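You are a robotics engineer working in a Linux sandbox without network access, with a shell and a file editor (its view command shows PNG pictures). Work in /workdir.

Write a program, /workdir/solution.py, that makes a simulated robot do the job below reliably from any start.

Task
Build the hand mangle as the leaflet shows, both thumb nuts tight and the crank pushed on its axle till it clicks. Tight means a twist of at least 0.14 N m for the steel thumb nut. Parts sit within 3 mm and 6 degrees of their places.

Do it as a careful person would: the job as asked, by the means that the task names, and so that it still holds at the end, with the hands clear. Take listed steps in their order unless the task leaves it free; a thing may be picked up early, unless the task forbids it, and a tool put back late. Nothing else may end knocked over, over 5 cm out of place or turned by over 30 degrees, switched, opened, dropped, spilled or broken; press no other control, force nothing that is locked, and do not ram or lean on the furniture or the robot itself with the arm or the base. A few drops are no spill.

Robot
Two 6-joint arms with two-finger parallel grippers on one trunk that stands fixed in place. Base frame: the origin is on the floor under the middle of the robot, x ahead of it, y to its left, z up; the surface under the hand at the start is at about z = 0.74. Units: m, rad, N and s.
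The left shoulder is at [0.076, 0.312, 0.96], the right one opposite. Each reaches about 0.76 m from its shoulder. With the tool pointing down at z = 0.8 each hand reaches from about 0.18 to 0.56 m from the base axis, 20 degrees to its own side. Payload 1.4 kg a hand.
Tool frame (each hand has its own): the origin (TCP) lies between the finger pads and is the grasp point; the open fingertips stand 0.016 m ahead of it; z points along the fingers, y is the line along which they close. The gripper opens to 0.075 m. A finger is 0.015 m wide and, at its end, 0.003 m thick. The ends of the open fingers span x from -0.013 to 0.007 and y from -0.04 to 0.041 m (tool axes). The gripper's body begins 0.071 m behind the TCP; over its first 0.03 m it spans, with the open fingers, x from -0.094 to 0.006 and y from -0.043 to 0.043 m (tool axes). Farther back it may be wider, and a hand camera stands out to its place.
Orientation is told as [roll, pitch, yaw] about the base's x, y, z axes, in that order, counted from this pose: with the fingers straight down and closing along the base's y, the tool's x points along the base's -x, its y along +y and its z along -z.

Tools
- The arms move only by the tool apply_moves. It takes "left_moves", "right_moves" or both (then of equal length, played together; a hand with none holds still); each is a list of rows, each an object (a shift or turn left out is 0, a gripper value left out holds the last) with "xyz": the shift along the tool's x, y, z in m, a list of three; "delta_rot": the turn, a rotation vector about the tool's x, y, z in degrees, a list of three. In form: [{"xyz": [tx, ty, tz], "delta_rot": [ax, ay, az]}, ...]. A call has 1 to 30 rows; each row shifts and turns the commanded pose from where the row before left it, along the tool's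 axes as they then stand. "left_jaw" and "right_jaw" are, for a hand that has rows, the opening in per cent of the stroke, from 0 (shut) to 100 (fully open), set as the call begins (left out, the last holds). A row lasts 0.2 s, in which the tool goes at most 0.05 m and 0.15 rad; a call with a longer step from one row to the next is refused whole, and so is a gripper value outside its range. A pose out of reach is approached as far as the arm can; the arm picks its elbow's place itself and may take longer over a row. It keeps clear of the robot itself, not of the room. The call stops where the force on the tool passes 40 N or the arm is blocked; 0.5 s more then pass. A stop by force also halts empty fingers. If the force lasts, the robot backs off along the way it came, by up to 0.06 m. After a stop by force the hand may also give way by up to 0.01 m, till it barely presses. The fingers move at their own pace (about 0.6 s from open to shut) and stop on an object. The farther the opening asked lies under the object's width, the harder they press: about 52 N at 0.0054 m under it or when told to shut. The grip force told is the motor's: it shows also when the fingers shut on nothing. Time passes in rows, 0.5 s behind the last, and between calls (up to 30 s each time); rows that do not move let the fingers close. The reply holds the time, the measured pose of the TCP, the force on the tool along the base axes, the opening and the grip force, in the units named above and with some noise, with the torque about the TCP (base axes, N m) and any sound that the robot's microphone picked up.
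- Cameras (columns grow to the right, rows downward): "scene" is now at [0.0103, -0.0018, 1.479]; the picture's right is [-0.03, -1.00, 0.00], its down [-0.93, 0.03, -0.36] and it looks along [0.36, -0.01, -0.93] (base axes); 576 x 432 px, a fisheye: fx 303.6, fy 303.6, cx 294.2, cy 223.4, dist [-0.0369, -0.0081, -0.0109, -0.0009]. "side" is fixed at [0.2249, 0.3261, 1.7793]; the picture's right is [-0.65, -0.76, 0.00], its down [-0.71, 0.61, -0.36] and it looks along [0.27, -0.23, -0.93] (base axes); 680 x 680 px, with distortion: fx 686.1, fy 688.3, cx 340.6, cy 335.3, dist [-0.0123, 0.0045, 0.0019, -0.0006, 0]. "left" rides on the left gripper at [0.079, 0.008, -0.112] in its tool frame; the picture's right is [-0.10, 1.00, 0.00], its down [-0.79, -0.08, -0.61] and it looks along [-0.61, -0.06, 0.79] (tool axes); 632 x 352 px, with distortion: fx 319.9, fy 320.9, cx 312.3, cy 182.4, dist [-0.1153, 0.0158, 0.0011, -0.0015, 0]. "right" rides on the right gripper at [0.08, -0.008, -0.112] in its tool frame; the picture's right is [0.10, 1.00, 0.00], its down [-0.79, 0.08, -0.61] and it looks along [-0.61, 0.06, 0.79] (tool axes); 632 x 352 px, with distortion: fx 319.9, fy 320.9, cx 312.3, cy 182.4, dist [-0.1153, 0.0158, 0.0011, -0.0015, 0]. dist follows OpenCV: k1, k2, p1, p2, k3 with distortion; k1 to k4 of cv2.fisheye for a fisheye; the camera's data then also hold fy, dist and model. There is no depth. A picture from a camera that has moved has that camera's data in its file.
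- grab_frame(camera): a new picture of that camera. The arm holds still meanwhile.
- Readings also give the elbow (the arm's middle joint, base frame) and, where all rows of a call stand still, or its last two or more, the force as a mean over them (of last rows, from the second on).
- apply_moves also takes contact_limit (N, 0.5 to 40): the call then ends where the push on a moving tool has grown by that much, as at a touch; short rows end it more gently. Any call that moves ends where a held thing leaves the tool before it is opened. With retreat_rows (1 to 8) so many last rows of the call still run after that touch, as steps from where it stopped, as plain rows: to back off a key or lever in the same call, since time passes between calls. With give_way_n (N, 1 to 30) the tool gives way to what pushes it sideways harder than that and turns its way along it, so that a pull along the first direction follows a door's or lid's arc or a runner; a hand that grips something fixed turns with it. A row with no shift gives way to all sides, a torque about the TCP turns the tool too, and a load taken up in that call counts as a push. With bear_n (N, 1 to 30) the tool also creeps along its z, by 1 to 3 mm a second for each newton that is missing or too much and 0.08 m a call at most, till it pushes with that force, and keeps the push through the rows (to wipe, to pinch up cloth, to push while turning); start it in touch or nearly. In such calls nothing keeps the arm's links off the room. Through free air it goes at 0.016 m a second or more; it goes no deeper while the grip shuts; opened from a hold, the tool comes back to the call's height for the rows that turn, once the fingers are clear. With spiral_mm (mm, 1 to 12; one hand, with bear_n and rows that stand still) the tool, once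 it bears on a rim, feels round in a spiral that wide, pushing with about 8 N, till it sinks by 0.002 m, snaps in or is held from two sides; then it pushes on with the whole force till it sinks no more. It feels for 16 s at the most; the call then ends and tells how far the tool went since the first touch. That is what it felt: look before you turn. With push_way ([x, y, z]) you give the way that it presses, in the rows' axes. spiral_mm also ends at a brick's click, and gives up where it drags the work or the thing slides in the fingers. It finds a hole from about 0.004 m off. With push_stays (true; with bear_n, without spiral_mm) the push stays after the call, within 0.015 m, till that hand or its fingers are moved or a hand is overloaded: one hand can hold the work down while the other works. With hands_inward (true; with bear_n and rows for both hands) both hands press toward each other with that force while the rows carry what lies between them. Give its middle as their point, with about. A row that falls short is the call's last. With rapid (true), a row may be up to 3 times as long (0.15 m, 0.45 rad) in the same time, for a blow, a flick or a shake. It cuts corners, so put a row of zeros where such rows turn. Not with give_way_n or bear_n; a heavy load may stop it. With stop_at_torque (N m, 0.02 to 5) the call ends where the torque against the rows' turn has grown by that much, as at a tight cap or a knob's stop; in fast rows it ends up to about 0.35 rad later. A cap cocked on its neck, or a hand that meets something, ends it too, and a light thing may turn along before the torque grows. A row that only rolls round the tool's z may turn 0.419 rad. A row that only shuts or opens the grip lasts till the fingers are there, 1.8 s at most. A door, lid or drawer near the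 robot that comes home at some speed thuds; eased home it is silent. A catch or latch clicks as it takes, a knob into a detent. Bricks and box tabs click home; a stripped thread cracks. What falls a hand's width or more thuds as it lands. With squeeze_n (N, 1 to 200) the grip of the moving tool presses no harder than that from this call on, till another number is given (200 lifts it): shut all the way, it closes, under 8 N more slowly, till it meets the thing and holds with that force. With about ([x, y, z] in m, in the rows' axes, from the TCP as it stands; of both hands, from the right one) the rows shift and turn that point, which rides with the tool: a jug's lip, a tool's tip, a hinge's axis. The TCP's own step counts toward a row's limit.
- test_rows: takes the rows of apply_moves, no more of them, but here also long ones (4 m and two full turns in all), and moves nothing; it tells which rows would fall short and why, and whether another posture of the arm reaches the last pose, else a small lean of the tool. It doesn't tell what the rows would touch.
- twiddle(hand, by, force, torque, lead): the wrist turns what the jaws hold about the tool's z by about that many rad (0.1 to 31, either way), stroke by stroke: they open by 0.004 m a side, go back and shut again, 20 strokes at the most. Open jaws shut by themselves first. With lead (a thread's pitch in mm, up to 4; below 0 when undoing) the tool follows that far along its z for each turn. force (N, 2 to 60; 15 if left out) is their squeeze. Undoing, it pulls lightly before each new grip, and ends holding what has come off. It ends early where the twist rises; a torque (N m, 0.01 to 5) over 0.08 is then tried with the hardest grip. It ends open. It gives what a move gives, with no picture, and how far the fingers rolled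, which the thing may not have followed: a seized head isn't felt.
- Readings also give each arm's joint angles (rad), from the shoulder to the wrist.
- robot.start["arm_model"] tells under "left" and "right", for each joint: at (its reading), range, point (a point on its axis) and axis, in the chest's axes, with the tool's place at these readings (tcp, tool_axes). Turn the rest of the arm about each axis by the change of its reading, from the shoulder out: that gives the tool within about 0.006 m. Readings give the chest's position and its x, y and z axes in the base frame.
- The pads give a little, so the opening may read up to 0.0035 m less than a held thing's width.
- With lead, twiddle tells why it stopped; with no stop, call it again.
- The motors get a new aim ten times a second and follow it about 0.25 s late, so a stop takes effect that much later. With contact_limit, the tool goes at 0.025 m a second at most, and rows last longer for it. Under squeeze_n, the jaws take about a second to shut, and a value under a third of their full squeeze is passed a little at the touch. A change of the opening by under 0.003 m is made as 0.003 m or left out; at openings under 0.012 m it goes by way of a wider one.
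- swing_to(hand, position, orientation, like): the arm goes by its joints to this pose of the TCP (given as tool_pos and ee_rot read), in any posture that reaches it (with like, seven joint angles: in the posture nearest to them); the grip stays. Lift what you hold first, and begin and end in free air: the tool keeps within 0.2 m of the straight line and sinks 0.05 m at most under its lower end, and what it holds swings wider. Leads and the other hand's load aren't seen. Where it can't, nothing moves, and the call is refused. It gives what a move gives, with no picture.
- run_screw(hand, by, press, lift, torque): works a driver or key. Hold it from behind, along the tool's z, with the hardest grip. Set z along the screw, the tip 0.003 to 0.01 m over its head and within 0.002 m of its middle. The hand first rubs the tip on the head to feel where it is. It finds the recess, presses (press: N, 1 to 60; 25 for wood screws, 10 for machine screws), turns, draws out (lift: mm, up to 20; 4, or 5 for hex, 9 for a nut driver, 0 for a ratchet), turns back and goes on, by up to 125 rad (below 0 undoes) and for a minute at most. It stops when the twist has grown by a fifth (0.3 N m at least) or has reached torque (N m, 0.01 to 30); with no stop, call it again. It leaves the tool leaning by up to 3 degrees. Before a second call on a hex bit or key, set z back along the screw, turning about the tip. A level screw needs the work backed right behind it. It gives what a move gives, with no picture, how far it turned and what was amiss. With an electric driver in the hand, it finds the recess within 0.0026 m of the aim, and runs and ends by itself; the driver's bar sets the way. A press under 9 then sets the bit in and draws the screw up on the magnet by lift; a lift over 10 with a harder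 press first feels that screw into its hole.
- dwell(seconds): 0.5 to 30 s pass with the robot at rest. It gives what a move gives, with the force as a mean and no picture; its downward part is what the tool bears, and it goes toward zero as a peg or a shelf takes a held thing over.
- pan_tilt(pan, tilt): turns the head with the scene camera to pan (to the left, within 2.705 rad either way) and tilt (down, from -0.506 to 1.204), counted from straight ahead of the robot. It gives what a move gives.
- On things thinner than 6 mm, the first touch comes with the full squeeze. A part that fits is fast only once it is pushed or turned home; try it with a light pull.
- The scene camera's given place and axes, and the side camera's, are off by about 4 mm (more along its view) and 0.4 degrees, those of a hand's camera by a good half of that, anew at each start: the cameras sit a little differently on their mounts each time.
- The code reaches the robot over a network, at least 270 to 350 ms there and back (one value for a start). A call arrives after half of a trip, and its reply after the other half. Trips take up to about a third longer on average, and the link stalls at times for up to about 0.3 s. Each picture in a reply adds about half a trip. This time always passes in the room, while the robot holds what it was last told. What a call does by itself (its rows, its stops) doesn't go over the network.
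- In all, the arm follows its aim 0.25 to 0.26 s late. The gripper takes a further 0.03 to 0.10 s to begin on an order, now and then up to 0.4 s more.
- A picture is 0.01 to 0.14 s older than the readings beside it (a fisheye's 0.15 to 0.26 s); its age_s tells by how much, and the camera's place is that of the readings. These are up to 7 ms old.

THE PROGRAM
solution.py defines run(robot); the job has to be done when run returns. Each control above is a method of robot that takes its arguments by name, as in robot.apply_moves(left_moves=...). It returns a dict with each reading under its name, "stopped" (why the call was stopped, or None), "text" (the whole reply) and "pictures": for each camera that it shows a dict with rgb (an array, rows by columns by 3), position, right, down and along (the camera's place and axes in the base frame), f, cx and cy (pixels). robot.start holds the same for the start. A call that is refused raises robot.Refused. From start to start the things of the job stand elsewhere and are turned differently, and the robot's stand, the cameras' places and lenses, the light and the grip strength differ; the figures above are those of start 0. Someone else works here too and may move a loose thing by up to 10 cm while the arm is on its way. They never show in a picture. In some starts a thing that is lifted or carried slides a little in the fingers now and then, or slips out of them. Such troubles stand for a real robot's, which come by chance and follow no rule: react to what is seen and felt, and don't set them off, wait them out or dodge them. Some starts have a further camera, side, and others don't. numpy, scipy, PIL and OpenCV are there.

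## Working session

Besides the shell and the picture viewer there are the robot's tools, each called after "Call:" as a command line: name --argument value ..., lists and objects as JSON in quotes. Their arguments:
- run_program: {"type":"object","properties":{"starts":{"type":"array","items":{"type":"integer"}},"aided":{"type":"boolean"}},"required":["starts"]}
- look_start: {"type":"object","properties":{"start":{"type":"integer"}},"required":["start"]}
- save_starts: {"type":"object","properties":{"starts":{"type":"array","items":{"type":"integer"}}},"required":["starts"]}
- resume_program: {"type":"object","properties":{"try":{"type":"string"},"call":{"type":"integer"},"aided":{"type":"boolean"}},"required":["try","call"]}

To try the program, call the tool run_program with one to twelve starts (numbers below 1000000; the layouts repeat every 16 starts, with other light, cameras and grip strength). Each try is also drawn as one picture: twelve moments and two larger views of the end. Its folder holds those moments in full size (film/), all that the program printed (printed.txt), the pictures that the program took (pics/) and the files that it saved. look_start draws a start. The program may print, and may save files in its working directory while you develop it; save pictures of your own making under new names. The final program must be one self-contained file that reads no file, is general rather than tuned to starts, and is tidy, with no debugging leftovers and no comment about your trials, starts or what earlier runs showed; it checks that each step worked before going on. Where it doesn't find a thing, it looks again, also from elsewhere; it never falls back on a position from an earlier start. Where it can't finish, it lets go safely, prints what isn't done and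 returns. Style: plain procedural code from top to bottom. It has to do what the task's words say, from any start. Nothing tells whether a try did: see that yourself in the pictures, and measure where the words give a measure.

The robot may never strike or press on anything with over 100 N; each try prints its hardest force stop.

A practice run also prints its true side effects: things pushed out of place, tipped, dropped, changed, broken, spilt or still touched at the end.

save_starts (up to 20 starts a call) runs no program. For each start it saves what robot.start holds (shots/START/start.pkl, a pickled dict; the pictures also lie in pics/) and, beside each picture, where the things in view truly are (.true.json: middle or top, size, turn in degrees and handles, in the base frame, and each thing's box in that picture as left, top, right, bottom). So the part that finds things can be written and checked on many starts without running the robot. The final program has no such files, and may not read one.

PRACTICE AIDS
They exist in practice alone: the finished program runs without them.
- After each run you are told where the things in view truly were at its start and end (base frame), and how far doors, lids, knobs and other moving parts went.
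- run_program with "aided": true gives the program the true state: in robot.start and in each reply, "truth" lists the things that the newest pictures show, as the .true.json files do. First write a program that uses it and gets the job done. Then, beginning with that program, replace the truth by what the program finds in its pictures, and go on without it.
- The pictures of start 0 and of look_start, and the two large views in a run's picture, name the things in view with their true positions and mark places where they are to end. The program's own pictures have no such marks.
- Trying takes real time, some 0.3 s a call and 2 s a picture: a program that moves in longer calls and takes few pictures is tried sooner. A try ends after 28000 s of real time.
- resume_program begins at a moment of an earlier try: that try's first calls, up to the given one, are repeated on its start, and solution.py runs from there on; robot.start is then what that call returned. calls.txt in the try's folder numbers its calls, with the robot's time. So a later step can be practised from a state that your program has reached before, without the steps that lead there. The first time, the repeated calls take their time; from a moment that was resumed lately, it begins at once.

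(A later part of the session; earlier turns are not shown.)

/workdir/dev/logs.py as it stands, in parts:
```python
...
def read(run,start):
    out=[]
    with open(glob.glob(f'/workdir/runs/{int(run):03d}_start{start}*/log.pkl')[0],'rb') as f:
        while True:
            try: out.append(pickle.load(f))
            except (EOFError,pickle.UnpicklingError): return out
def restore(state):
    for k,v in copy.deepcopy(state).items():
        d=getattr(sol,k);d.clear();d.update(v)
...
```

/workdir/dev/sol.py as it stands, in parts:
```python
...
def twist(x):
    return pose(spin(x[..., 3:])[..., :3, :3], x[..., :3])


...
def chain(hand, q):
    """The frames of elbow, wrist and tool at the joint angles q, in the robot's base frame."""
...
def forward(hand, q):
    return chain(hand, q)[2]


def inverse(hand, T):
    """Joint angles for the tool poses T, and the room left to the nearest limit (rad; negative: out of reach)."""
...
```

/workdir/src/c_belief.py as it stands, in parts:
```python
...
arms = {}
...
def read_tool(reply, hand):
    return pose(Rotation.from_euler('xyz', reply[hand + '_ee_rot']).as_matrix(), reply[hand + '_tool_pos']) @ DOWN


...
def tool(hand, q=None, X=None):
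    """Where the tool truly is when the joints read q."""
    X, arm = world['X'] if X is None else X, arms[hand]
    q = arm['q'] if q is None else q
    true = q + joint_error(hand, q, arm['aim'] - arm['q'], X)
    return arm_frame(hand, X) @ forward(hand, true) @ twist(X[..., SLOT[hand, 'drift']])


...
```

```bash
cd /workdir && cat src/d_spotting.py
```

```text
# ---------------------------------------------------------------- spotting things by colour and outline

# Red over green, blue over green and brightness, as logarithms against the board's brown: mean and spread.
COLOURS = dict(
    brown=((0, 0, -.1), (.07, .09, .4)), wood=((-.05, -.14, .5), (.09, .1, .3)), red=((.78, 0, 0), (.2, .16, .6)),
    brass=((.15, -.75, 0), (.16, .27, .6)), black=((-.19, .16, -.9), (.09, .09, .4)),
    steel=((-.24, .18, .4), (.09, .09, .6)), grey=((-.25, .2, .2), (.09, .09, .4)),
    cream=((-.23, .08, .85), (.08, .09, .25)),
    blue=((-.65, .6, 0), (.2, .2, .6)), green=((-.72, -.08, -.3), (.2, .15, .6)))
ON_FLAT = np.array([1, 1, .05, .05, .05, 1])
BEARINGS = unit(np.random.default_rng(0).normal(size=(6000, 3)))
BEARINGS = BEARINGS[peaks(np.zeros(len(BEARINGS)), BEARINGS, .17, 400)]
templates = {}


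def evenly(weights, count):
    total = np.cumsum(weights)
    return np.searchsorted(total, (np.arange(count) + .5) / count * total[-1])


def template(kind):
    """For each bearing: points on the shape's visible edges, on its main colour and just around it, with directions."""
    if kind not in templates:
        body, rng, rows = SHAPES[kind], np.random.default_rng(0), []
        colour, E = body['pieces'][0]['colour'], body['edges']
        faces = np.concatenate([c['faces'] for c in body['pieces'] if c['colour'] == colour])
        normals = np.cross(faces[:, 1] - faces[:, 0], faces[:, 2] - faces[:, 0])
        chosen = evenly(np.linalg.norm(normals, axis=1), 400)
        surface, normals = np.einsum('ni,nij->nj', rng.dirichlet([1, 1, 1], 400), faces[chosen]), unit(normals[chosen])
        normals *= np.sign(outside(body['pieces'], surface + 1e-4 * normals))[:, None]
        cloud = rng.choice(SKIN[kind], 300) + rng.normal(size=(300, 3)) * 4 * MM
        for eye in body['mid'] + .25 * BEARINGS:
            posed = [(body, shift(-eye))]
            i = facing_edges(body, eye)
            i = i[~hidden(E[i, :3] - eye, posed)]
            i = i[evenly(edge_weight(E[i], eye) * E[i, 14] * np.linalg.norm(np.cross(E[i, 3:6], unit(E[i, :3] - eye)), axis=1), 56)]
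            j = evenly(~hidden(surface - eye, posed) * np.abs(normals @ unit(eye - body['mid'])) + 1e-9, 16)
            rows.append(np.vstack([E[i, :3], surface[j], cloud[evenly(~hidden(3 * (cloud - eye), posed), 16)],
                                   E[i, 3:6], unit(E[i, 6:9] + E[i, 9:12]), normals[j]]))
        H = ConvexHull(body['V'])
        sides = np.diff(H.points[H.simplices], axis=1)
        area = np.linalg.norm(np.cross(sides[:, 0], sides[:, 1]), axis=1)
        templates[kind] = dict(points=np.array(rows, np.float32), colour=colour, feet=H.equations[evenly(area, 200), :3],
                               skin=skin(body['pieces'], max(3, body['radius'] / MM / 8)))
    return templates[kind]


def tint(pic, colour):
    """How likely each pixel is to have that colour rather than the board's or the table's."""
    if 'shades' not in pic:
        r, g, b = np.log(cv2.GaussianBlur(pic['image'], (0, 0), .8) + 10).transpose(2, 0, 1)
        shades = np.dstack([r - g, b - g, (r + g + b) / 3])
        C = move(inv(camera(pic)), grid(np.arange(-240, 95, 10), np.arange(-375, 355, 10), [0]) * MM)
        C = C[in_picture(pic, C)]
        C = C[~hidden(C, bodies(pic).values())]
        if len(C) > 20:
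            world['brown'] = np.median(sample(shades, project(pic, C)), axis=0)
        pic['shades'] = shades - world['brown']
    likely = {name: np.exp(-.5 * (((pic['shades'] - COLOURS[name][0]) / COLOURS[name][1]) ** 2).sum(2))
              for name in {colour, 'brown', 'wood'}}
    return (likely[colour] / (sum(likely.values()) + .02)).astype(np.float32)


def ground_spots(pic):
    """Every other pixel, where its ray meets the work's level, how far off, and whether a part could lie there."""
    if 'spots' not in pic:
        rows, columns = pic['rgb'].shape[:2]
        uv, view = grid(np.arange(0, rows, 2), np.arange(0, columns, 2))[:, ::-1], camera(pic)
        C = np.c_[(uv - [pic['cx'], pic['cy']]) / pic['f'], np.ones(len(uv))]
        for _ in range(6):
            C[:, :2] += (uv - project(pic, C)) / pic['f']
        depth = (view[2, 3] - .01) / np.maximum(-C @ view[2, :3], 1e-3)
        spots = move(view, C * depth[:, None])
        possible = (np.abs(move(inv(table()), spots)[:, :2] + [.025, 0]) < [.285, .56]).all(1) & (depth < .5)
        possible &= ~hidden(C * depth[:, None], [(dict(pieces=[LEAFLET]), inv(view) @ table())])
        on_board = ground_gaps(move(view, C * (depth * view[2, 3] / (view[2, 3] - .01))[:, None])) < .005
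        pic['spots'] = uv, spots, depth, *(cv2.resize(np.float32(mask.reshape(-1, columns // 2)), (columns, rows))
                                           for mask in (possible, on_board))
    return pic['spots']


def unclaimed(pic, colour, but, lying=True):
    """Two maps of a colour's tint where no known shape accounts for it; the second also leaves out the table's."""
    claimed = np.zeros(pic['rgb'].shape[:2], np.uint8)
    alike = dict(steel=('grey', 'cream', 'black'), grey=('steel', 'cream', 'black'), brass=('wood',)).get(colour, ()) + (colour,)
    for name, (body, M) in bodies(pic).items():
        for c in body['pieces'] if name != but else ():
            C = move(M, np.vstack([c['V'], c['faces'].mean(1)]))
            if (c['colour'] in alike or name == 'palm' or name in FINGER_NAMES) and C[:, 2].min() > 0:
                cv2.fillConvexPoly(claimed, cv2.convexHull(project(pic, C).clip(-4000, 4000).astype(np.int32)), 1)
    possible, on_board = ground_spots(pic)[3:]
    tinted = tint(pic, colour) * (possible if lying else 1) * (1 - .8 * cv2.dilate(claimed, np.ones((5, 5))))
    return np.pad([tinted, tinted * (on_board if colour == 'wood' else 1)], ((0, 0), (1, 1), (1, 1)))


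def posed_template(pic, kind, M):
    """For poses M in the camera's frame: the template's points, its edges' directions and the points' weights."""
    M = M.astype(np.float32)
    rows = template(kind)['points'][((inv(M)[:, :3, 3] - SHAPES[kind]['mid']) @ BEARINGS.T).argmax(1)]
    rows = rows @ M[:, :3, :3].transpose(0, 2, 1)
    return rows[:, :88] + M[:, None, :3, 3], rows[:, 88:144], lit(rows[:, 144:] @ pic['up'])


def likeness(pic, kind, M, colours, width):
    """For poses M in the camera's frame: how well edges are found, and the colour within and around the shape."""
    C, along, weights = posed_template(pic, kind, M)
    normal = (along * C[:, :56, 2:] - C[:, :56] * along[..., 2:])[..., 1::-1] * np.float32([1, -1])
    uv = project(pic, C)
    return (support(widened(pic, width), direction_bins(normal), uv[:, :56], weights[:, :56] if kind == 'nut' else None),
            support(colours, 0, uv[:, 56:72], weights[:, 56:]), support(colours, 1, uv[:, 72:]))


def ground_gaps(P):
    """The height of points over table, board or base."""
    x, y = P[..., 0] / MM, P[..., 1] / MM
    on_board = (x > BOARD_X[0]) & (x < BOARD_X[1]) & (y > BOARD_Y[0]) & (y < BOARD_Y[1])
    return P[..., 2] - np.where((x > -75) & (x < 44) & (np.abs(y) < 129), BASE_TOP, np.where(on_board, 0, TABLE_Z)) * MM


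def settled(kind, T, eye, points):
    """The poses T moved along the line of sight until they rest on the ground."""
    sight = move(T, SHAPES[kind]['mid']) - eye
    for _ in range(2):
        T = shift(sight * (ground_gaps(move(T, points)).min(1) / np.maximum(-sight[:, 2], .02))[:, None]) @ T
    return T


def wobble(kind, T):
    """How far a pose is from resting on points all round its middle (m)."""
    P = move(T, template(kind)['skin'])
    gaps, aside = ground_gaps(P), (P - P.mean(0)) @ turns(EZ, 12)[:, :3, 0].T
    return (np.abs(gaps)[:, None] + .5 * np.maximum(-aside, 0)).min(0).max()


def usual_foot(kind):
    return EX if kind == 'crank' else -EZ


def usualness(kind, T, flat):
    return flat * np.where(T[..., 2, :3] @ usual_foot(kind) < -.99, .12, .05)


def scattered(pic, kind, colours, count, rng):
    """Resting poses drawn where the picture has the shape's colour, and which of them lie flat."""
    body = SHAPES[kind]
    uv, spots, depth = ground_spots(pic)[:3]
    blobs = np.stack([cv2.blur(.4 * colours[0] + .6 * colours[1], (size, size)) for size in (9, 15, 25, 41)])
    weight = blobs[np.digitize(min(body['radius'], .02) * pic['f'] / depth, (12, 20, 32)), uv[:, 1] + 1, uv[:, 0] + 1]
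    if weight.max() < .25:
        return None, None
    spots = spots[evenly((weight * (weight > .2)) ** 3 * np.minimum(depth, .5) ** 2, count)]
    flat = rng.random(count) < (.35 if body['radius'] < .03 else .9)
    feet = np.where(flat[:, None], rng.choice(template(kind)['feet'], count), unit(rng.normal(size=(count, 3))))
    feet[flat & (rng.random(count) < .5)] = usual_foot(kind)
    axis = unit(np.cross(feet, -EZ) + 1e-9 * EX)
    R = turn(EZ, rng.uniform(0, 2 * np.pi, count)) @ spin(axis * np.arccos(-feet[:, 2:].clip(-1, 1)))
    anchor = rng.choice(SKIN[kind], count) if body['radius'] > .03 else body['mid']
    return shift(spots) @ R @ shift(-anchor), flat


def bred(pic, kind, view, T, freedom, colours, rng, resting):
    """Breeds poses, each free along the axes it is given in, toward those that look like the picture."""
    body = SHAPES[kind]
    points = template(kind)['skin']
    points = points[ConvexHull(points).vertices][:60] if resting else None
    for width in (11, 9, 7, 5, 5, 3):
        T = settled(kind, T, view[:3, 3], points) if resting else T
        edges, within, around = np.hstack([likeness(pic, kind, batch, colours, width)
                                           for batch in np.array_split(inv(view) @ T, len(T) // 500 + 1)])
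        score = edges + .4 * within - .3 * around + .4 * usualness(kind, T, freedom[:, 3] == 0)
        mids, size = move(T, body['mid']), body['radius']
        best = peaks(score, np.c_[mids / size, T[:, :3, 2], np.abs(T[:, :3, 0]), freedom[:, 3]], width / 40, 24)
        if width > 3:
            best = np.repeat(best, 50)
            step = width / 3 * np.linalg.norm(mids[best] - view[:3, 3], axis=1)[:, None] / pic['f']
            x = rng.normal(size=(len(best), 6)) * step * np.r_[1, 1, 1, np.ones(3) * 1.5 / size] * freedom[best]
            x[::50] = 0
            T, freedom = shift(mids[best]) @ twist(x) @ shift(-mids[best]) @ T[best], freedom[best]
    return T[best[:8]], freedom[best[:8]]


def judged(pic, name, M, doubt, colours):
    """Fits a thing from the guess M. Returns the pose, a rating (about 1 if it is there) and that rating's weight."""
    kind, others = KINDS[name], {key: item for key, item in bodies(pic).items() if key != name}
    M, match, amount = fit_one(pic, SHAPES[kind], M, doubt, others)
    C, along, weights = (part[0] for part in posed_template(pic, kind, M[None]))
    uv, clear = project(pic, C), in_picture(pic, C) & ~hidden(C * .97, others.values())
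    within = support(colours, 0, uv[56:72], weights[56:] * clear[56:72] + 1e-3)
    around = support(colours, 1, uv[72:], clear[72:] + 1e-3)
    return M, match + .4 * within - .3 * around, clear[:56].mean() ** 2 * min(np.sqrt(amount / 60), 1.5)


def spot(pic, name, colours):
    """The likeliest resting places of a thing in a picture: (rating, pose, spread, bonus for a likely pose)."""
    kind, view, rng = KINDS[name], camera(pic), np.random.default_rng(0)
    T, flat = scattered(pic, kind, colours, 14000, rng)
    if T is None:
        return []
    found = []
    for T, freedom in zip(*bred(pic, kind, view, T, np.where(flat[:, None], [1, 1, 0, 0, 0, 1], 1.), colours, rng, True)):
        flat = freedom[3] == 0
        sigma = spread(2, 2 / SHAPES[kind]['radius']) * (ON_FLAT if flat else 1)
        M, rating, weight = judged(pic, name, inv(view) @ T, own_doubt(kind, T, sigma), colours)
        T = settled(kind, (view @ M)[None], view[:3, 3], template(kind)['skin'])[0]
        bonus = usualness(kind, T, flat) - np.clip(30 * (wobble(kind, T) - .0015), 0, .15)
        found.append(((rating + bonus - .7) * weight, T, sigma, bonus))
    return found


def discover(name, pictures):
    """Takes a thing to lie where the pictures speak for it most, if anywhere. Returns the weight of their word."""
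    kind, options = KINDS[name], []
    things.pop(name, None)
    colours = [unclaimed(pic, template(kind)['colour'], name) for pic in pictures]
    for pic, tinted in zip(pictures, colours):
        if name not in pic:
            pic[name] = spot(pic, name, tinted)
        options += [option for option in pic[name] if option[0] > -.05]
    if not options:
        return 0
    places = np.array([np.r_[move(T, SHAPES[kind]['mid']) * 50, T[:3, 2], np.abs(T[:3, 0])] for rating, T, sigma, bonus in options])
    votes = []
    for i in peaks(np.array([option[0] for option in options]), places, .12, 10):
        rating, T, sigma, bonus = options[i]
        fits = [judged(pic, name, inv(camera(pic)) @ T, own_doubt(kind, T, sigma / 2), tinted) for pic, tinted in zip(pictures, colours)]
        votes.append((sum((rating + bonus - .7) * weight for M, rating, weight in fits), T, sigma))
    vote, T, sigma = max(votes, key=lambda option: option[0])
    if vote > .05:
        put(name, T, sigma)
    return vote


def retrace(pic, name, sigma):
    """Searches round a thing's believed pose for a better one. Returns its rating and that rating's weight."""
    kind, thing, rng = KINDS[name], things[name], np.random.default_rng(0)
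    colours, T = unclaimed(pic, template(kind)['colour'], name, False), own_pose(name)
    view = T @ inv(bodies(pic)[name][1])
    M, rating, weight = judged(pic, name, inv(view) @ T, own_doubt(kind, T, spread(.3, 3)), colours)
    mid = move(T, SHAPES[kind]['mid'])
    trials = about(mid, twist(rng.normal(size=(5000, 6)) * sigma)) @ T
    freedom = np.tile(sigma / np.repeat([sigma[:3].max(), sigma[3:].max()], 3), (len(trials), 1))
    for guess in bred(pic, kind, view, trials, freedom, colours, rng, False)[0][:4]:
        fit = judged(pic, name, inv(view) @ guess, own_doubt(kind, guess, sigma / 4), colours)
        if fit[1] > rating + .08 and fit[2] > .6 * weight:
            M, rating, weight = fit
            put(name, view @ M, sigma / 5, thing['hand'], thing['seated'])
    return rating, weight


def loose():
    return [name for name, thing in things.items() if not thing['hand'] and not thing['seated'] and name != 'base']


def rating_of(pic, name):
    T, kind = own_pose(name), KINDS[name]
    return judged(pic, name, bodies(pic)[name][1], own_doubt(kind, T, spread(.5, 10)),
                  unclaimed(pic, template(kind)['colour'], name, False))[1:]


def look(robot, hand):
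    """Takes a picture with a hand and learns from it. A loose thing that is not where it was is sought, or forgotten."""
    pic = digest(take_picture(robot, hand))
    if pic['sound']:
        album[:] = album[-11:] + [pic]
        for name in loose():
            match, amount = pic['matches'].get(name, (1, 0))
            if match < .45 and amount > 12:
                rating, weight = rating_of(pic, name)
                if rating < .65 and weight > .5:
                    album[:] = [pic]
                    if discover(name, album) < .2:
                        things.pop(name, None)
    return pic
```

```bash
cd /workdir && for s in 0 7 12 15; do echo "== $s"; cat runs/008_start$s/say.txt | cut -c1-200; done; ls runs/008_start0; head -5 runs/008_start0/calls.txt
```

```text
== 0
[4 7s] True [596.2  65.6 749.9   0.   -0.   -6.1]
[194 645s] missing []
[194 645s] {'frame_1': [-20.0, 195.0, 47.0], 'frame_2': [55.0, 195.0, 47.0], 'bar': [-190.0, -10.0, 15.0], 'pan': [0.0, -335.0, 9.0], 'apron': [0.0, -255.0, 28.0], 'crank': [-137.0, -240.0, 12.0], 'up
[194 645s] stage lower_bearing_1 [-247.    40.3    9.5] 0.9999942970826337 ('left', np.float64(8.0), array([-104.,  150.,    0.]))
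[202 682s] picked True 0.0256 0.026000000000000002
[209 694s] laid [-105.5  152.3    9.3]
[209 694s] stage nut_2 [124.7 114.8  -0.7] 0.894366305062895 None
[221 730s] gripped [(0.0055, np.float64(0.006)), (0.0055, np.float64(0.006))]
[228 745s] pull 4 [array([ 9.6, 99.1, 67. ]), array([ -27.5, -101.6,   65.3])]
[229 747s] pull 7 [array([ 9.2, 98.8, 66.7]), array([ -28.2, -101.2,   64.7])]
[230 749s] pull 10 [array([ 8.5, 98.5, 66.4]), array([ -29. , -100.6,   64.2])]
[231 751s] pull 13 [array([ 8. , 98.3, 65.9]), array([-29.4, -99.6,  63.6])]
== 7
[4 7s] True [544.5  20.1 752.5   0.   -0.    2.2]
[27 59s] missing []
[27 59s] {'frame_1': [-20.0, 195.0, 47.0], 'frame_2': [55.0, 195.0, 47.0], 'lower_roller': [-65.0, 341.0, 17.0], 'upper_roller': [-77.0, 277.0, 17.0], 'bar': [-190.0, -10.0, 15.0], 'pan': [-1.0, -335.
[27 59s] stage upper_bearing_2 [-246.5  -58.6   13.9] 0.9999999036366791 ('left', np.float64(7.9), array([-136.,  150.,    0.]))
[34 111s] picked True 0.0248 0.026000000000000002
[41 124s] laid [-121.8  144.1   13.9]
[41 124s] stage nut_2 [-163.1 -378.4    8.5] 0.9999999644031422 ('right', np.float64(8.3), array([-136., -330.,    0.]))
[45 137s] picked False 0.0381 0.024
[59 181s] gripped [(0.0056, np.float64(0.006)), (0.0056, np.float64(0.006))]
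[66 195s] pull 4 [array([10.5, 97.2, 67.3]), array([-23.8, -99.8,  66.4])]
[67 197s] pull 7 [array([10.1, 96.9, 67. ]), array([-24.4, -99.6,  65.9])]
[68 199s] pull 10 [array([ 9.7, 96.5, 66.7]), array([-24.5, -99.1,  65.7])]
[69 201s] pull 13 [array([ 9.5, 96.3, 66.1]), array([-24.9, -98.6,  65.4])]
== 12
[4 7s] True [589.4  66.9 751.9  -0.   -0.   -9.3]
[29 90s] missing []
[29 90s] {'frame_1': [-20.0, 195.0, 47.0], 'frame_2': [55.0, 195.0, 47.0], 'lower_roller': [-65.0, 341.0, 17.0], 'upper_roller': [-77.0, 277.0, 17.0], 'bar': [-190.0, -10.0, 15.0], 'pan': [43.0, -377.
[29 90s] stage pan [  43.1 -377.3    9. ] 0.9999999992997307 ('right', np.float64(7.7), array([  -8., -330.,    0.]))
[35 107s] picked True 0.0022 0.0016
[42 118s] laid [  -8.  -330.9    9. ]
[42 118s] stage upper_bearing_1 [-249.1  -59.1   13.9] 0.9999999373850691 ('right', np.float64(8.0), array([-104., -170.,    0.]))
[49 141s] picked True 0.0253 0.026000000000000002
[56 156s] laid [-107.1 -193.2   13.9]
[56 156s] stage upper_bearing_2 [-264.5   55.2    8. ] 0.8271546311501681 ('left', np.float64(7.9), array([-136.,  150.,    0.]))
[63 183s] picked True 0.0251 0.026000000000000002
[70 195s] laid [-134.6  149.9   13.9]
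[70 195s] stage lower_bearing_2 [-246.3  190.     9.3] 0.9999999567986522 ('left', np.float64(7.9), array([-104.,  214.,    0.]))
[76 212s] picked True 0.0256 0.026000000000000002
[83 225s] laid [-104.6  213.6    9.4]
[83 225s] stage buffer_2 [-171.3 -401.6   -0.8] 0.19510910281199847 ('right', np.float64(7.4), array([-200. , -306. ,   10.1]))
[90 249s] picked True 0.0154 0.0202
[98 266s] laid [-201.3 -304.3   10. ]
[98 266s] stage buffer_2 [-201.3 -304.3   10. ] 0.15558176785317113 ('right', np.float64(7.7), array([-200. , -306. ,   10.1]))
[104 289s] picked True 0.0154 0.0202
[112 307s] laid [-200.  -298.    10.1]
[112 307s] stage buffer_2 [-200.  -298.    10.1] 2.220446049250313e-16 ('right', np.float64(7.8), array([-200. , -306. ,   10.1]))
[122 348s] picked False 0.034 0.0202
[130 367s] stage buffer_2 [-209.  -254.3   10.2] -0.19476768070698722 ('right', np.float64(7.6), array([-200., -266.,    0.]))
[140 407s] picked False 0.034 0.0202
[155 468s] gripped [(0.0055, np.float64(0.006)), (0.0, np.float64(0.006))]
[162 482s] pull 4 [array([11.1, 98.3, 67. ]), array([-23.8, -78.6, 242.8])]
[163 484s] pull 7 [array([10.8, 97.9, 66.7]), array([-30.6, -70.3, 239.9])]
[164 486s] pull 10 [array([10.5, 97.5, 66.2]), array([-39.5, -60.9, 236. ])]
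[165 488s] pull 13 [array([10.1, 97.1, 65.8]), array([-50.1, -50.8, 231.2])]
== 15
[4 7s] True [543.1  22.5 753.5  -0.    0.   -3.2]
[33 103s] missing []
[33 103s] {'frame_1': [-20.0, 195.0, 47.0], 'frame_2': [55.0, 195.0, 47.0], 'lower_roller': [-65.0, 342.0, 17.0], 'upper_roller': [-77.0, 277.0, 17.0], 'bar': [-190.0, -10.0, 15.0], 'pan': [-1.0, -334
[33 103s] stage upper_bearing_2 [-269.7  -29.2    2.9] 0.9999999539623504 ('right', np.float64(7.8), array([-104., -170.,    0.]))
[40 132s] picked True 0.0251 0.026000000000000002
[47 151s] laid [-112.1 -193.    13.9]
[47 151s] stage lower_bearing_1 [-244.5  225.1    9.4] 0.9999997257270353 ('left', np.float64(6.8), array([-200.,  214.,    0.]))
[54 179s] picked True 0.0257 0.026000000000000002
[62 198s] laid [-204.   214.6    9.4]
[62 198s] stage lower_bearing_2 [-260.2  269.4    4.8] 0.7272024430754471 ('left', np.float64(6.6), array([-136.,  214.,    0.]))
[68 216s] picked True 0.0251 0.026000000000000002
[75 231s] laid [-136.7  214.9    9.3]
[75 231s] stage nut_2 [-211.8 -402.8   -2.5] 0.9999999340668995 ('right', np.float64(8.2), array([-200., -266.,    0.]))
[83 256s] picked True 0.0236 0.024
[91 277s] laid [-214.5 -286.4    8.5]
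[94 290s] stage buffer_2 [-270.4 -287.7   -1. ] 0.15209578265932636 ('right', np.float64(7.4), array([-200. , -242. ,   10.1]))
[101 318s] picked True 0.0159 0.016
[110 343s] laid [-200.  -234.    10.1]
[110 343s] stage buffer_2 [-200.  -234.    10.1] -2.220446049250313e-16 ('right', np.float64(7.8), array([-204. , -176.9,   10.1]))
[113 356s] picked False 0.0339 0.0202
[131 392s] stage buffer_2 [  45.7 -142.    10.2] -0.044288764216832144 None
[146 452s] gripped [(0.0055, np.float64(0.006)), (0.0027, np.float64(0.006))]
[153 466s] pull 4 [array([12.1, 96.6, 67.9]), array([  2.4, -90.2, 156.6])]
[154 469s] pull 7 [array([11.4, 95.9, 67.4]), array([  1.8, -89.6, 156.2])]
[155 471s] pull 10 [array([10.9, 95.5, 66.9]), array([  1. , -89.2, 156. ])]
[156 473s] pull 13 [array([10.4, 95.2, 66.4]), array([  0.2, -88.8, 155.6])]
calls.txt
film
film.png
log.pkl
pics
printed.txt
say.txt
solution.py
1 4.2 s apply_moves
2 5.6 s pan_tilt
3 6.9 s dwell
4 7.2 s grab_frame
5 12.3 s apply_moves
```

```bash
cd /workdir && cat > dev/t_k.py <<'EOF'
"""list the calls of a run: t_k.py run start first last"""
import sys,numpy as np,sol,logs
np.set_printoptions(precision=1,suppress=True,linewidth=200)
L=logs.read(sys.argv[1],sys.argv[2]);a,b=int(sys.argv[3]),int(sys.argv[4])
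for r in L:
    if r['kind']=='picture': logs.restore(r['state'])
    if not a<=r['call']<=b: continue
    if r['kind']=='move':
        R=r['reply'];hs=[k[:-6] for k in r['rows']] or [r['options'].get('hand','left')]
        s=f"{r['call']:3d} {r['time']:6.1f} {r['name'][:5]} "
        for h in hs:
            q=sol.inverse(h,sol.read_tool(R,h))[0]
            if sol.arms: sol.arms[h]['q']=q;sol.arms[h]['aim']=r['aims'][h];p=sol.tool(h)[:3,3]*1e3
            else: p=0
            s+=f"{h[0]} n{len(r['rows'].get(h+'_moves',[]))} p{p} lag{((q-r['aims'][h])*1e3).round().astype(int)} F{np.array(R[h+'_contact_force'])} o{R[h+'_opening']*1e3:.1f} g{R[h+'_gripper_force']:.0f} "
        print(s,{k:(round(v,1) if isinstance(v,float) else v) for k,v in r['options'].items() if k not in('like','position','orientation')} or '',R['stopped'] or '')
    elif r['kind']=='picture': print(f"{r['call']:3d} {r['time']:6.1f} PIC",r['camera'])
EOF
cd dev; python3 t_k.py 8 7 41 46; echo; python3 t_k.py 8 12 112 123;  python3 -c "
import logs
L=logs.read(8,7)
print([r['reply']['text'] for r in L if r['kind']=='move' and r['call']==45])"
```

```text
 41  124.2 PIC left
 42  131.3 apply l n18 p[-241.7  499.7  263.5] lag[  0  22 -19  12  11   5] F[2.2 0.8 1.6] o39.9 g0   
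 43  134.3 apply r n11 p[-156.8 -380.9   75.5] lag[ -4 -22  -8   7  -9 -15] F[-0.8 -0.6  0.9] o38.1 g0  {'right_jaw': 50.7} 
 44  137.3 apply r n11 p[-162.6 -378.9   48.8] lag[ -4 -21  -9   5  -6 -11] F[ 0.  -0.6  0.5] o38.1 g0   
 45  137.3 PIC right
 46  142.7 apply r n12 p[-251.6 -541.9  253. ] lag[  4  18  17 -10   8   7] F[ 0.9 -0.6 -1. ] o38.1 g0   

112  307.1 PIC right
113  316.2 apply r n19 p[-185.  -284.9  179.1] lag[ -32 -352  -33   90 -111  -24] F[-2.7 -1.2 -0.8] o34.4 g0  {'right_jaw': 45.6} 
114  321.2 apply r n21 p[-172.2 -278.4  164.6] lag[ -31 -367  -52  116 -132  -21] F[-0.3  0.  -0.3] o34.4 g0   
115  321.2 PIC right
116  328.4 apply r n24 p[-180.7 -271.   126.1] lag[ -17 -384  -33  114 -118  -16] F[-0.7 -0.9  1.5] o34.4 g0   
117  333.4 apply r n21 p[-177.7 -272.2  126.9] lag[ -17 -378  -40  115 -121  -10] F[-0.2 -0.9  1.5] o34.4 g0   
118  338.4 apply r n21 p[-179.1 -273.   125.6] lag[ -16 -381  -35  112 -121  -15] F[ 0.3 -0.4  1.4] o34.4 g0   
119  342.3 apply r n6 p[-180.1 -273.1  123.5] lag[ -15 -378  -31  108 -119   -8] F[ 0.3 -1.2  0.5] o0.0 g0  {'right_jaw': 0.0, 'squeeze_n': 15} 
120  343.9 apply r n4 p[-174.9 -269.2  233.1] lag[ -56 -311  -71  104 -117   -3] F[ 0.8 -0.2 -1.4] o0.0 g0   
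121  345.4 apply r n2 p[-177.1 -268.8  232.3] lag[ -55 -312  -71  113 -123   -3] F[ 1.   0.  -0.6] o34.0 g0  {'right_jaw': 45.6} 
122  347.8 apply r n8 p[-216.6 -302.5  371.5] lag[-174 -243 -111  109 -224  -31] F[-0.4  0.6 -1. ] o34.0 g0   
123  351.3 apply r n13 p[-218.9 -322.3  199.8] lag[ -81 -299  -92  145 -215  -33] F[ 0.4 -0.5  1.4] o0.0 g31  {'right_jaw': 0.0} 
[]
```

```bash
cd /workdir/dev; python3 -c "
import logs,sol,numpy as np
np.set_printoptions(precision=3,suppress=True,linewidth=200)
L=logs.read(8,12)
for r in L:
    if r['kind']=='move' and r['call'] in (111,113): 
        print(r['reply']['text']); print(r['aims']); print({k:v for k,v in r['reply'].items() if k not in ('text','truth')}.keys())
r=[r for r in L if r['kind']=='move' and r['call']==113][0]
p=[r for r in L if r['kind']=='move' and r['call']==111][0]
T=sol.forward('right',p['aims']['right'])
for row in r['rows']['right_moves']:
    T=T@sol.twist(np.r_[row['xyz'],np.radians(row['delta_rot'])]); q,room=sol.inverse('right',T); print(T[:3,3],q,round(room,2))
"; python3 t_k.py 8 15 110 114
```

```text
time: 307.1
left_tool_pos: [0.2976, 0.5202, 1.0118]
left_ee_rot: [0.002, -0.307, 0.605]
left_contact_force: [0.6, -0.3, 0.2]
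left_torque: [0.04, 0.02, -0.01]
left_opening: 0.0396
left_gripper_force: 0.0
left_joint angles: [-0.75, 0.087, 0.0, 1.599, 1.15, 1.529, -0.138]
left_elbow: [0.092, 0.3289, 1.2229]
right_tool_pos: [0.3633, -0.2033, 1.0593]
right_ee_rot: [-1.696, -0.403, 1.494]
right_contact_force: [2.2, 1.4, -1.1]
right_torque: [-0.01, 0.01, -0.01]
right_opening: 0.0344
right_gripper_force: 0.0
right_joint angles: [0.838, -0.237, 0.0, 2.81, -1.204, 2.525, -1.33]
right_elbow: [0.0319, -0.331, 1.217]
right joints allow a turn about the tool's z of: [2.967, -0.698]
chest position: [-0.0, 0.0001, 0.9599]
chest axes: [[1.0, 0.0, 0.0], [0.0, 1.0, 0.0], [0.0, 0.0, 1.0]]
head pan, tilt: [-0.002, 1.098]
heard: thud
{'left': array([-0.752,  0.076,  1.6  ,  1.16 ,  1.518, -0.132]), 'right': array([ 0.842,  0.216,  2.839, -1.337,  2.548, -1.263])}
dict_keys(['stopped', 'time', 'left_tool_pos', 'left_ee_rot', 'left_contact_force', 'left_torque', 'left_opening', 'left_gripper_force', 'left_joint angles', 'left_elbow', 'right_tool_pos', 'right_ee_rot', 'right_contact_force', 'right_torque', 'right_opening', 'right_gripper_force', 'right_joint angles', 'right_elbow', "right joints allow a turn about the tool's z of", 'chest position', 'chest axes', 'head pan, tilt', 'heard', 'pictures'])
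time: 316.2
left_tool_pos: [0.2976, 0.5199, 1.0119]
left_ee_rot: [0.002, -0.307, 0.605]
left_contact_force: [0.4, -0.8, 0.1]
left_torque: [0.02, 0.0, -0.04]
left_opening: 0.0396
left_gripper_force: 0.0
left_joint angles: [-0.75, 0.087, 0.0, 1.6, 1.15, 1.529, -0.138]
left_elbow: [0.0908, 0.3291, 1.2229]
right_tool_pos: [0.4098, -0.2093, 0.931]
right_ee_rot: [-0.251, -0.225, 1.602]
right_contact_force: [-2.7, -1.2, -0.8]
right_torque: [-0.03, -0.05, 0.01]
right_opening: 0.0344
right_gripper_force: 0.1
right_joint angles: [0.304, 0.131, 0.0, 1.894, 0.812, 1.428, -1.248]
right_elbow: [0.1122, -0.2839, 1.2219]
right joints allow a turn about the tool's z of: [3.491, -0.698]
chest position: [-0.0, 0.0001, 0.9599]
chest axes: [[1.0, 0.0, 0.0], [0.0, 1.0, 0.0], [0.0, 0.0, 1.0]]
head pan, tilt: [-0.002, 1.098]
{'left': array([-0.752,  0.076,  1.6  ,  1.16 ,  1.518, -0.132]), 'right': array([ 0.335,  0.483,  1.927,  0.722,  1.54 , -1.225])}
dict_keys(['stopped', 'time', 'left_tool_pos', 'left_ee_rot', 'left_contact_force', 'left_torque', 'left_opening', 'left_gripper_force', 'left_joint angles', 'left_elbow', 'right_tool_pos', 'right_ee_rot', 'right_contact_force', 'right_torque', 'right_opening', 'right_gripper_force', 'right_joint angles', 'right_elbow', "right joints allow a turn about the tool's z of", 'chest position', 'chest axes', 'head pan, tilt', 'pictures'])
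[ 0.376 -0.19   0.978] [ 0.834  0.085  2.815 -1.266  2.524 -1.281] 0.24
[ 0.378 -0.189  1.012] [ 0.826 -0.047  2.791 -1.194  2.501 -1.298] 0.26
[ 0.377 -0.191  1.047] [ 0.817 -0.178  2.766 -1.123  2.477 -1.316] 0.29
[ 0.395 -0.181  1.033] [ 0.781 -0.129  2.704 -0.986  2.408 -1.309] 0.35
[ 0.412 -0.174  1.016] [ 0.746 -0.08   2.642 -0.85   2.338 -1.302] 0.41
[ 0.426 -0.169  0.997] [ 0.71  -0.032  2.58  -0.714  2.27  -1.296] 0.47
[ 0.438 -0.166  0.977] [ 0.675  0.017  2.519 -0.58   2.201 -1.289] 0.53
[ 0.447 -0.167  0.955] [ 0.641  0.064  2.459 -0.447  2.134 -1.283] 0.6
[ 0.453 -0.169  0.933] [ 0.606  0.111  2.399 -0.316  2.067 -1.276] 0.65
[ 0.455 -0.173  0.911] [ 0.572  0.157  2.34  -0.187  2.001 -1.27 ] 0.71
[ 0.455 -0.179  0.891] [ 0.539  0.203  2.282 -0.059  1.937 -1.263] 0.77
[ 0.451 -0.185  0.872] [ 0.506  0.248  2.225  0.066  1.873 -1.257] 0.8
[ 0.444 -0.193  0.855] [ 0.474  0.292  2.169  0.19   1.81  -1.251] 0.81
[ 0.435 -0.2    0.84 ] [ 0.442  0.336  2.114  0.311  1.748 -1.245] 0.81
[ 0.425 -0.207  0.828] [ 0.411  0.378  2.059  0.431  1.688 -1.239] 0.82
[ 0.412 -0.214  0.819] [ 0.38   0.42   2.006  0.549  1.628 -1.234] 0.83
[ 0.399 -0.22   0.812] [ 0.35   0.462  1.953  0.665  1.569 -1.228] 0.83
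[ 0.392 -0.223  0.81 ] [ 0.335  0.483  1.927  0.722  1.54  -1.225] 0.81
[ 0.392 -0.223  0.81 ] [ 0.335  0.483  1.927  0.722  1.54  -1.225] 0.81
110  343.1 PIC right
111  351.4 apply r n17 p[-169.9 -227.3  143. ] lag[  -3 -205   25  -48   23   35] F[1.5 0.5 0.1] o33.9 g0  {'right_jaw': 45.6} 
112  355.5 apply r n16 p[-165.8 -219.4  112.5] lag[  -1 -229   13  -52   33   17] F[ 0.  -0.7  1.5] o33.9 g0   
113  355.5 PIC right
114  360.2 apply r n12 p[  52.2 -168.9  183. ] lag[ -11 -276   90  -60   -3   10] F[-3.  -0.9 -0.2] o0.0 g16  {'right_jaw': 0.0} 
```

```bash
cd /workdir/dev; python3 t_k.py 8 12 98 112; python3 -c "
import logs,sol,numpy as np
for s in (0,7,12,15):
  L=logs.read(8,s)
  base=set(L[1]['reply'].keys())
  for r in L:
    if r['kind']=='move':
        ex={k:v for k,v in r['reply'].items() if k not in base and 'allow a turn' not in k and k!='truth'}
        extra=[l for l in r['reply']['text'].split('\n') if not l.startswith(('time','left','right','chest','head pan'))]
        if extra: print(s,r['call'],extra)
"
```

```text
 98  266.4 PIC right
 99  277.3 apply r n28 p[-204.  -303.7   70.9] lag[  1 -19  13  -7  12 -11] F[-2.3  0.9  0.1] o34.4 g0  {'right_jaw': 45.6} 
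100  280.1 apply r n10 p[-201.7 -306.    48.3] lag[ -5 -24  -6   8 -11  -5] F[-0.5  0.3  0.6] o34.4 g0   
101  280.1 PIC right
102  284.0 apply r n12 p[-200.3 -304.8   18.9] lag[ -4 -24  -5   7  -6  -9] F[1.  0.3 1.3] o34.4 g0   
103  287.2 apply r n6 p[-200.1 -304.9   18. ] lag[ -4 -22  -4   3  -6  -6] F[ 0.1 -0.1  4.2] o15.4 g12  {'right_jaw': 0.0, 'squeeze_n': 15} 
104  289.4 apply r n6 p[-202.4 -305.2   50.8] lag[-5 16 15 -5 -7 -7] F[ 0.2 -0.1 -1. ] o15.4 g11   
105  296.4 apply r n30 p[-181.6 -289.1   39.2] lag[ -4 -19  -6  42 -21  39] F[-0.3  0.1  1.3] o15.4 g12   
106  298.3 apply r n8 p[-202.2 -290.3   60.1] lag[  -9 -255   -5   74  -22   40] F[-0.1  0.9  0.7] o15.4 g11   
107  298.3 PIC right
108  301.4 apply r n15 p[-195.3 -285.4   66.5] lag[ -19 -459   88   40  -30  -22] F[ 0.4 -0.8  1.3] o15.4 g11   
109  303.0 apply r n4 p[-176.9 -270.1  188.8] lag[  -9 -478   28  111   -5   -4] F[ 1.3  0.7 -1.2] o15.4 g12   
110  304.5 apply r n2 p[-177.7 -270.8  185.4] lag[ -10 -480   29  135   -6   -3] F[ 0.8  0.7 -1.6] o34.4 g0  {'right_jaw': 45.6} 
111  307.1 apply r n9 p[-223.4 -274.8  301.5] lag[  -6 -456  -29  138  -24  -65] F[ 2.2  1.4 -1.1] o34.4 g0   
112  307.1 PIC right
12 111 ['heard: thud']
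```

View /workdir/runs/008_start12/film.png

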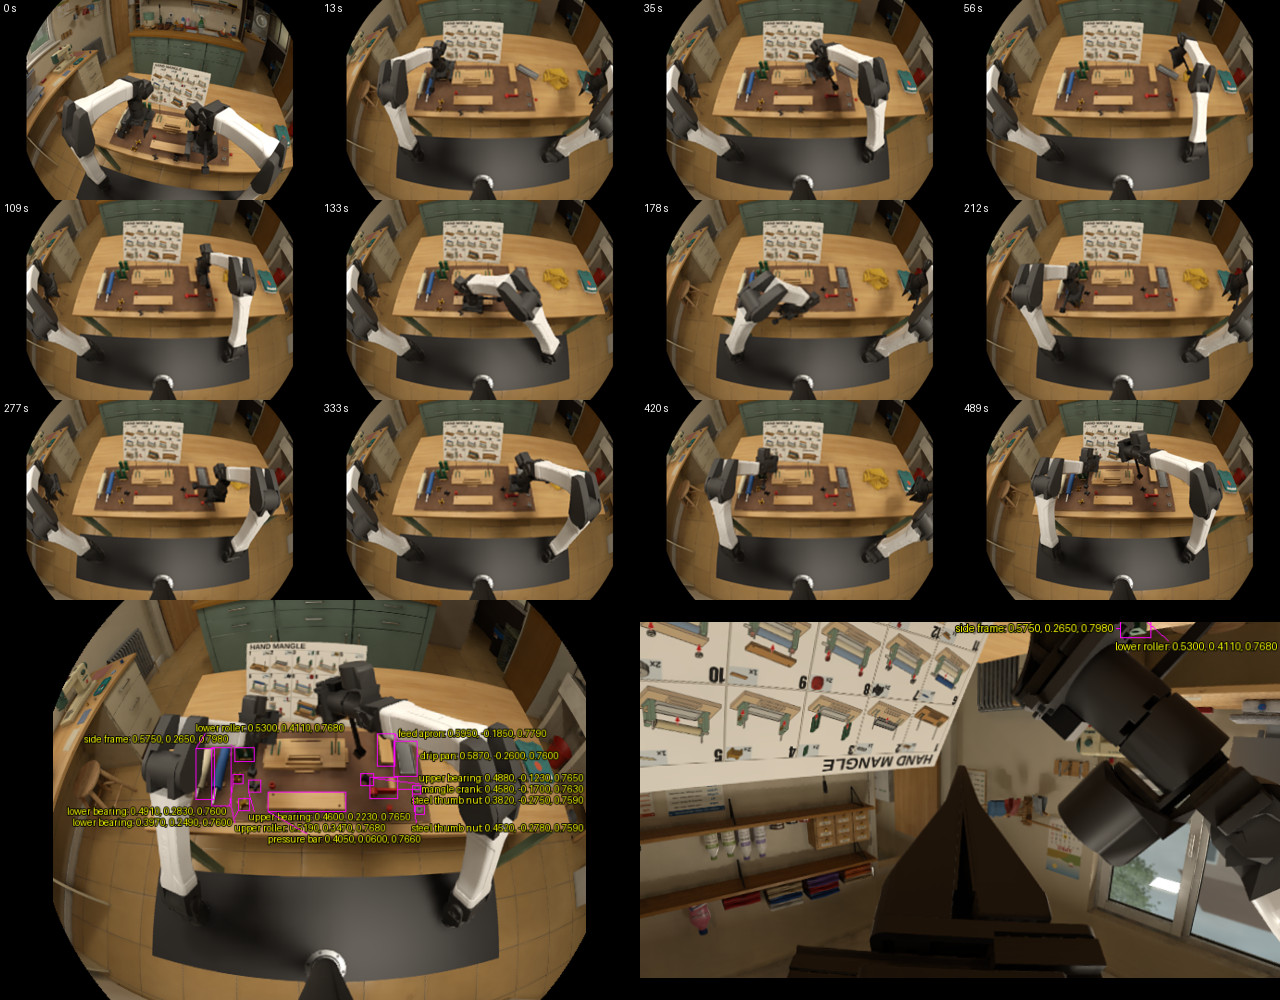

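```bash
cd /workdir/dev; python3 -c "
import logs,sol,numpy as np
np.set_printoptions(precision=3,suppress=True,linewidth=200)
for s,c in ((12,106),(15,106),(15,105),(15,104)):
  L=logs.read(8,s)
  M=[r for r in L if r['kind']=='move']
  i=[k for k,r in enumerate(M) if r['call']==c]
  if not i: continue
  i=i[0]
  r,p=M[i],M[i-1]
  print(s,c,'lag',sol.inverse('right',sol.read_tool(r['reply'],'right'))[0]-r['aims']['right'],r['reply']['right_joint angles'],r['reply']['right_elbow'])
  T=sol.forward('right',p['aims']['right'])
  for row in r['rows']['right_moves'][-30:]:
    T=T@sol.twist(np.r_[row['xyz'],np.radians(row['delta_rot'])]); q,room=sol.inverse('right',T);e,w,t=sol.chain('right',q)
    if c==106 and s==12 or row is r['rows']['right_moves'][-1]: print(T[:3,3],T[:3,2],q,round(room,2),w[:3,3])
"; python3 t_k.py 8 15 100 110; grep -n "fall short\|falls short" -r ../runs/00[2-6]*/printed.txt | head
```

```text
12 106 lag [-0.009 -0.255 -0.005  0.074 -0.022  0.04 ] [0.721, 0.764, 0.0, 2.754, -1.459, 2.398, -1.258] [0.2121, -0.1659, 1.15]
[ 0.405 -0.215  0.802] [ 0.889 -0.167 -0.426] [ 0.63   0.607  2.66  -1.094  2.291 -0.85 ] 0.39 [ 0.221 -0.182  0.926]
[ 0.401 -0.214  0.809] [ 0.91  -0.165 -0.381] [ 0.66   0.647  2.69  -1.213  2.33  -0.984] 0.32 [ 0.21  -0.183  0.919]
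[ 0.395 -0.213  0.818] [ 0.928 -0.163 -0.334] [ 0.691  0.688  2.72  -1.337  2.371 -1.122] 0.2 [ 0.199 -0.185  0.912]
[ 0.388 -0.213  0.827] [ 0.944 -0.161 -0.288] [ 0.723  0.73   2.752 -1.463  2.412 -1.265] 0.07 [ 0.188 -0.187  0.906]
[ 0.379 -0.22   0.807] [ 0.93  -0.175 -0.322] [ 0.727  0.82   2.755 -1.497  2.417 -1.281] 0.04 [ 0.183 -0.191  0.893]
[ 0.37  -0.228  0.789] [ 0.916 -0.189 -0.354] [ 0.731  0.91   2.759 -1.53   2.422 -1.297] 0.0 [ 0.177 -0.195  0.88 ]
[ 0.354 -0.242  0.761] [ 0.884 -0.217 -0.413] [ 0.731  1.019  2.759 -1.53   2.422 -1.297] 0.0 [ 0.17  -0.202  0.866]
[ 0.354 -0.242  0.761] [ 0.884 -0.217 -0.413] [ 0.731  1.019  2.759 -1.53   2.422 -1.297] 0.0 [ 0.17  -0.202  0.866]
15 106 lag [-0.011 -0.372  0.043 -0.055 -0.052  0.009] [0.188, 1.471, 0.0, 0.279, 1.478, 1.4, 0.056] [0.3382, -0.247, 0.986]
[ 0.418 -0.205  0.629] [-0.467  0.025 -0.884] [0.2   1.84  0.245 1.53  1.453 0.048] -0.04 [ 0.567 -0.197  0.822]
15 105 lag [-0.012 -0.361  0.06  -0.072 -0.053  0.007] [0.188, 1.463, 0.0, 0.295, 1.464, 1.4, 0.054] [0.3371, -0.2471, 0.988]
[ 0.424 -0.204  0.636] [-0.449  0.029 -0.893] [0.2   1.819 0.245 1.53  1.453 0.048] -0.04 [ 0.57  -0.197  0.832]
100  315.4 apply r n6 p[-280.1 -291.     4.7] lag[ -4  -8  15   6  17 -12] F[-2.9 -5.2  3.7] o15.9 g12  {'right_jaw': 0.0, 'squeeze_n': 15} 
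101  317.8 apply r n6 p[-276.8 -292.3   41.2] lag[ -2   8  22 -21   9  -5] F[-0.2  0.  -2.1] o15.9 g12   
102  324.8 apply r n30 p[ -29.8 -200.7   11.7] lag[  -5 -251   62  -67  -30   13] F[ 3.9 -1.7 27.3] o12.8 g11   
103  324.8 PIC right
104  324.8 PIC right
105  334.4 apply r n30 p[ -25.4 -202.1   25.6] lag[ -12 -361   60  -72  -53    7] F[ 1.6 -1.5 14.7] o12.8 g11   
106  336.3 apply r n5 p[ -27.3 -202.1   25.2] lag[ -11 -372   43  -55  -52    9] F[ 1.5 -0.8 16.2] o12.9 g11   
107  337.9 apply r n4 p[   5.8 -199.   135.6] lag[  -8 -347  239 -155  -17    6] F[-0.9 -0.1 -0.3] o12.9 g11   
108  340.5 apply r n2 p[   4.1 -198.3  137.5] lag[  -6 -381  297 -186  -17    3] F[ 0.  -0.3  0.4] o29.9 g0  {'right_jaw': 40.0} 
109  343.1 apply r n9 p[  -4.6 -210.8  277.6] lag[ -14 -356  232 -160  -23   25] F[-3.5  0.4 -1.7] o29.9 g0   
110  343.1 PIC right
../runs/003_start0/printed.txt:60:left hand would fall short: row 1 (row 1: the arm is stretched; short by 0.038 m and 0.0 rad; no clear posture reaches the last pose from here; it does with the tool turned by [0.0, -0.524, 0.0] rad about the base axes)
```

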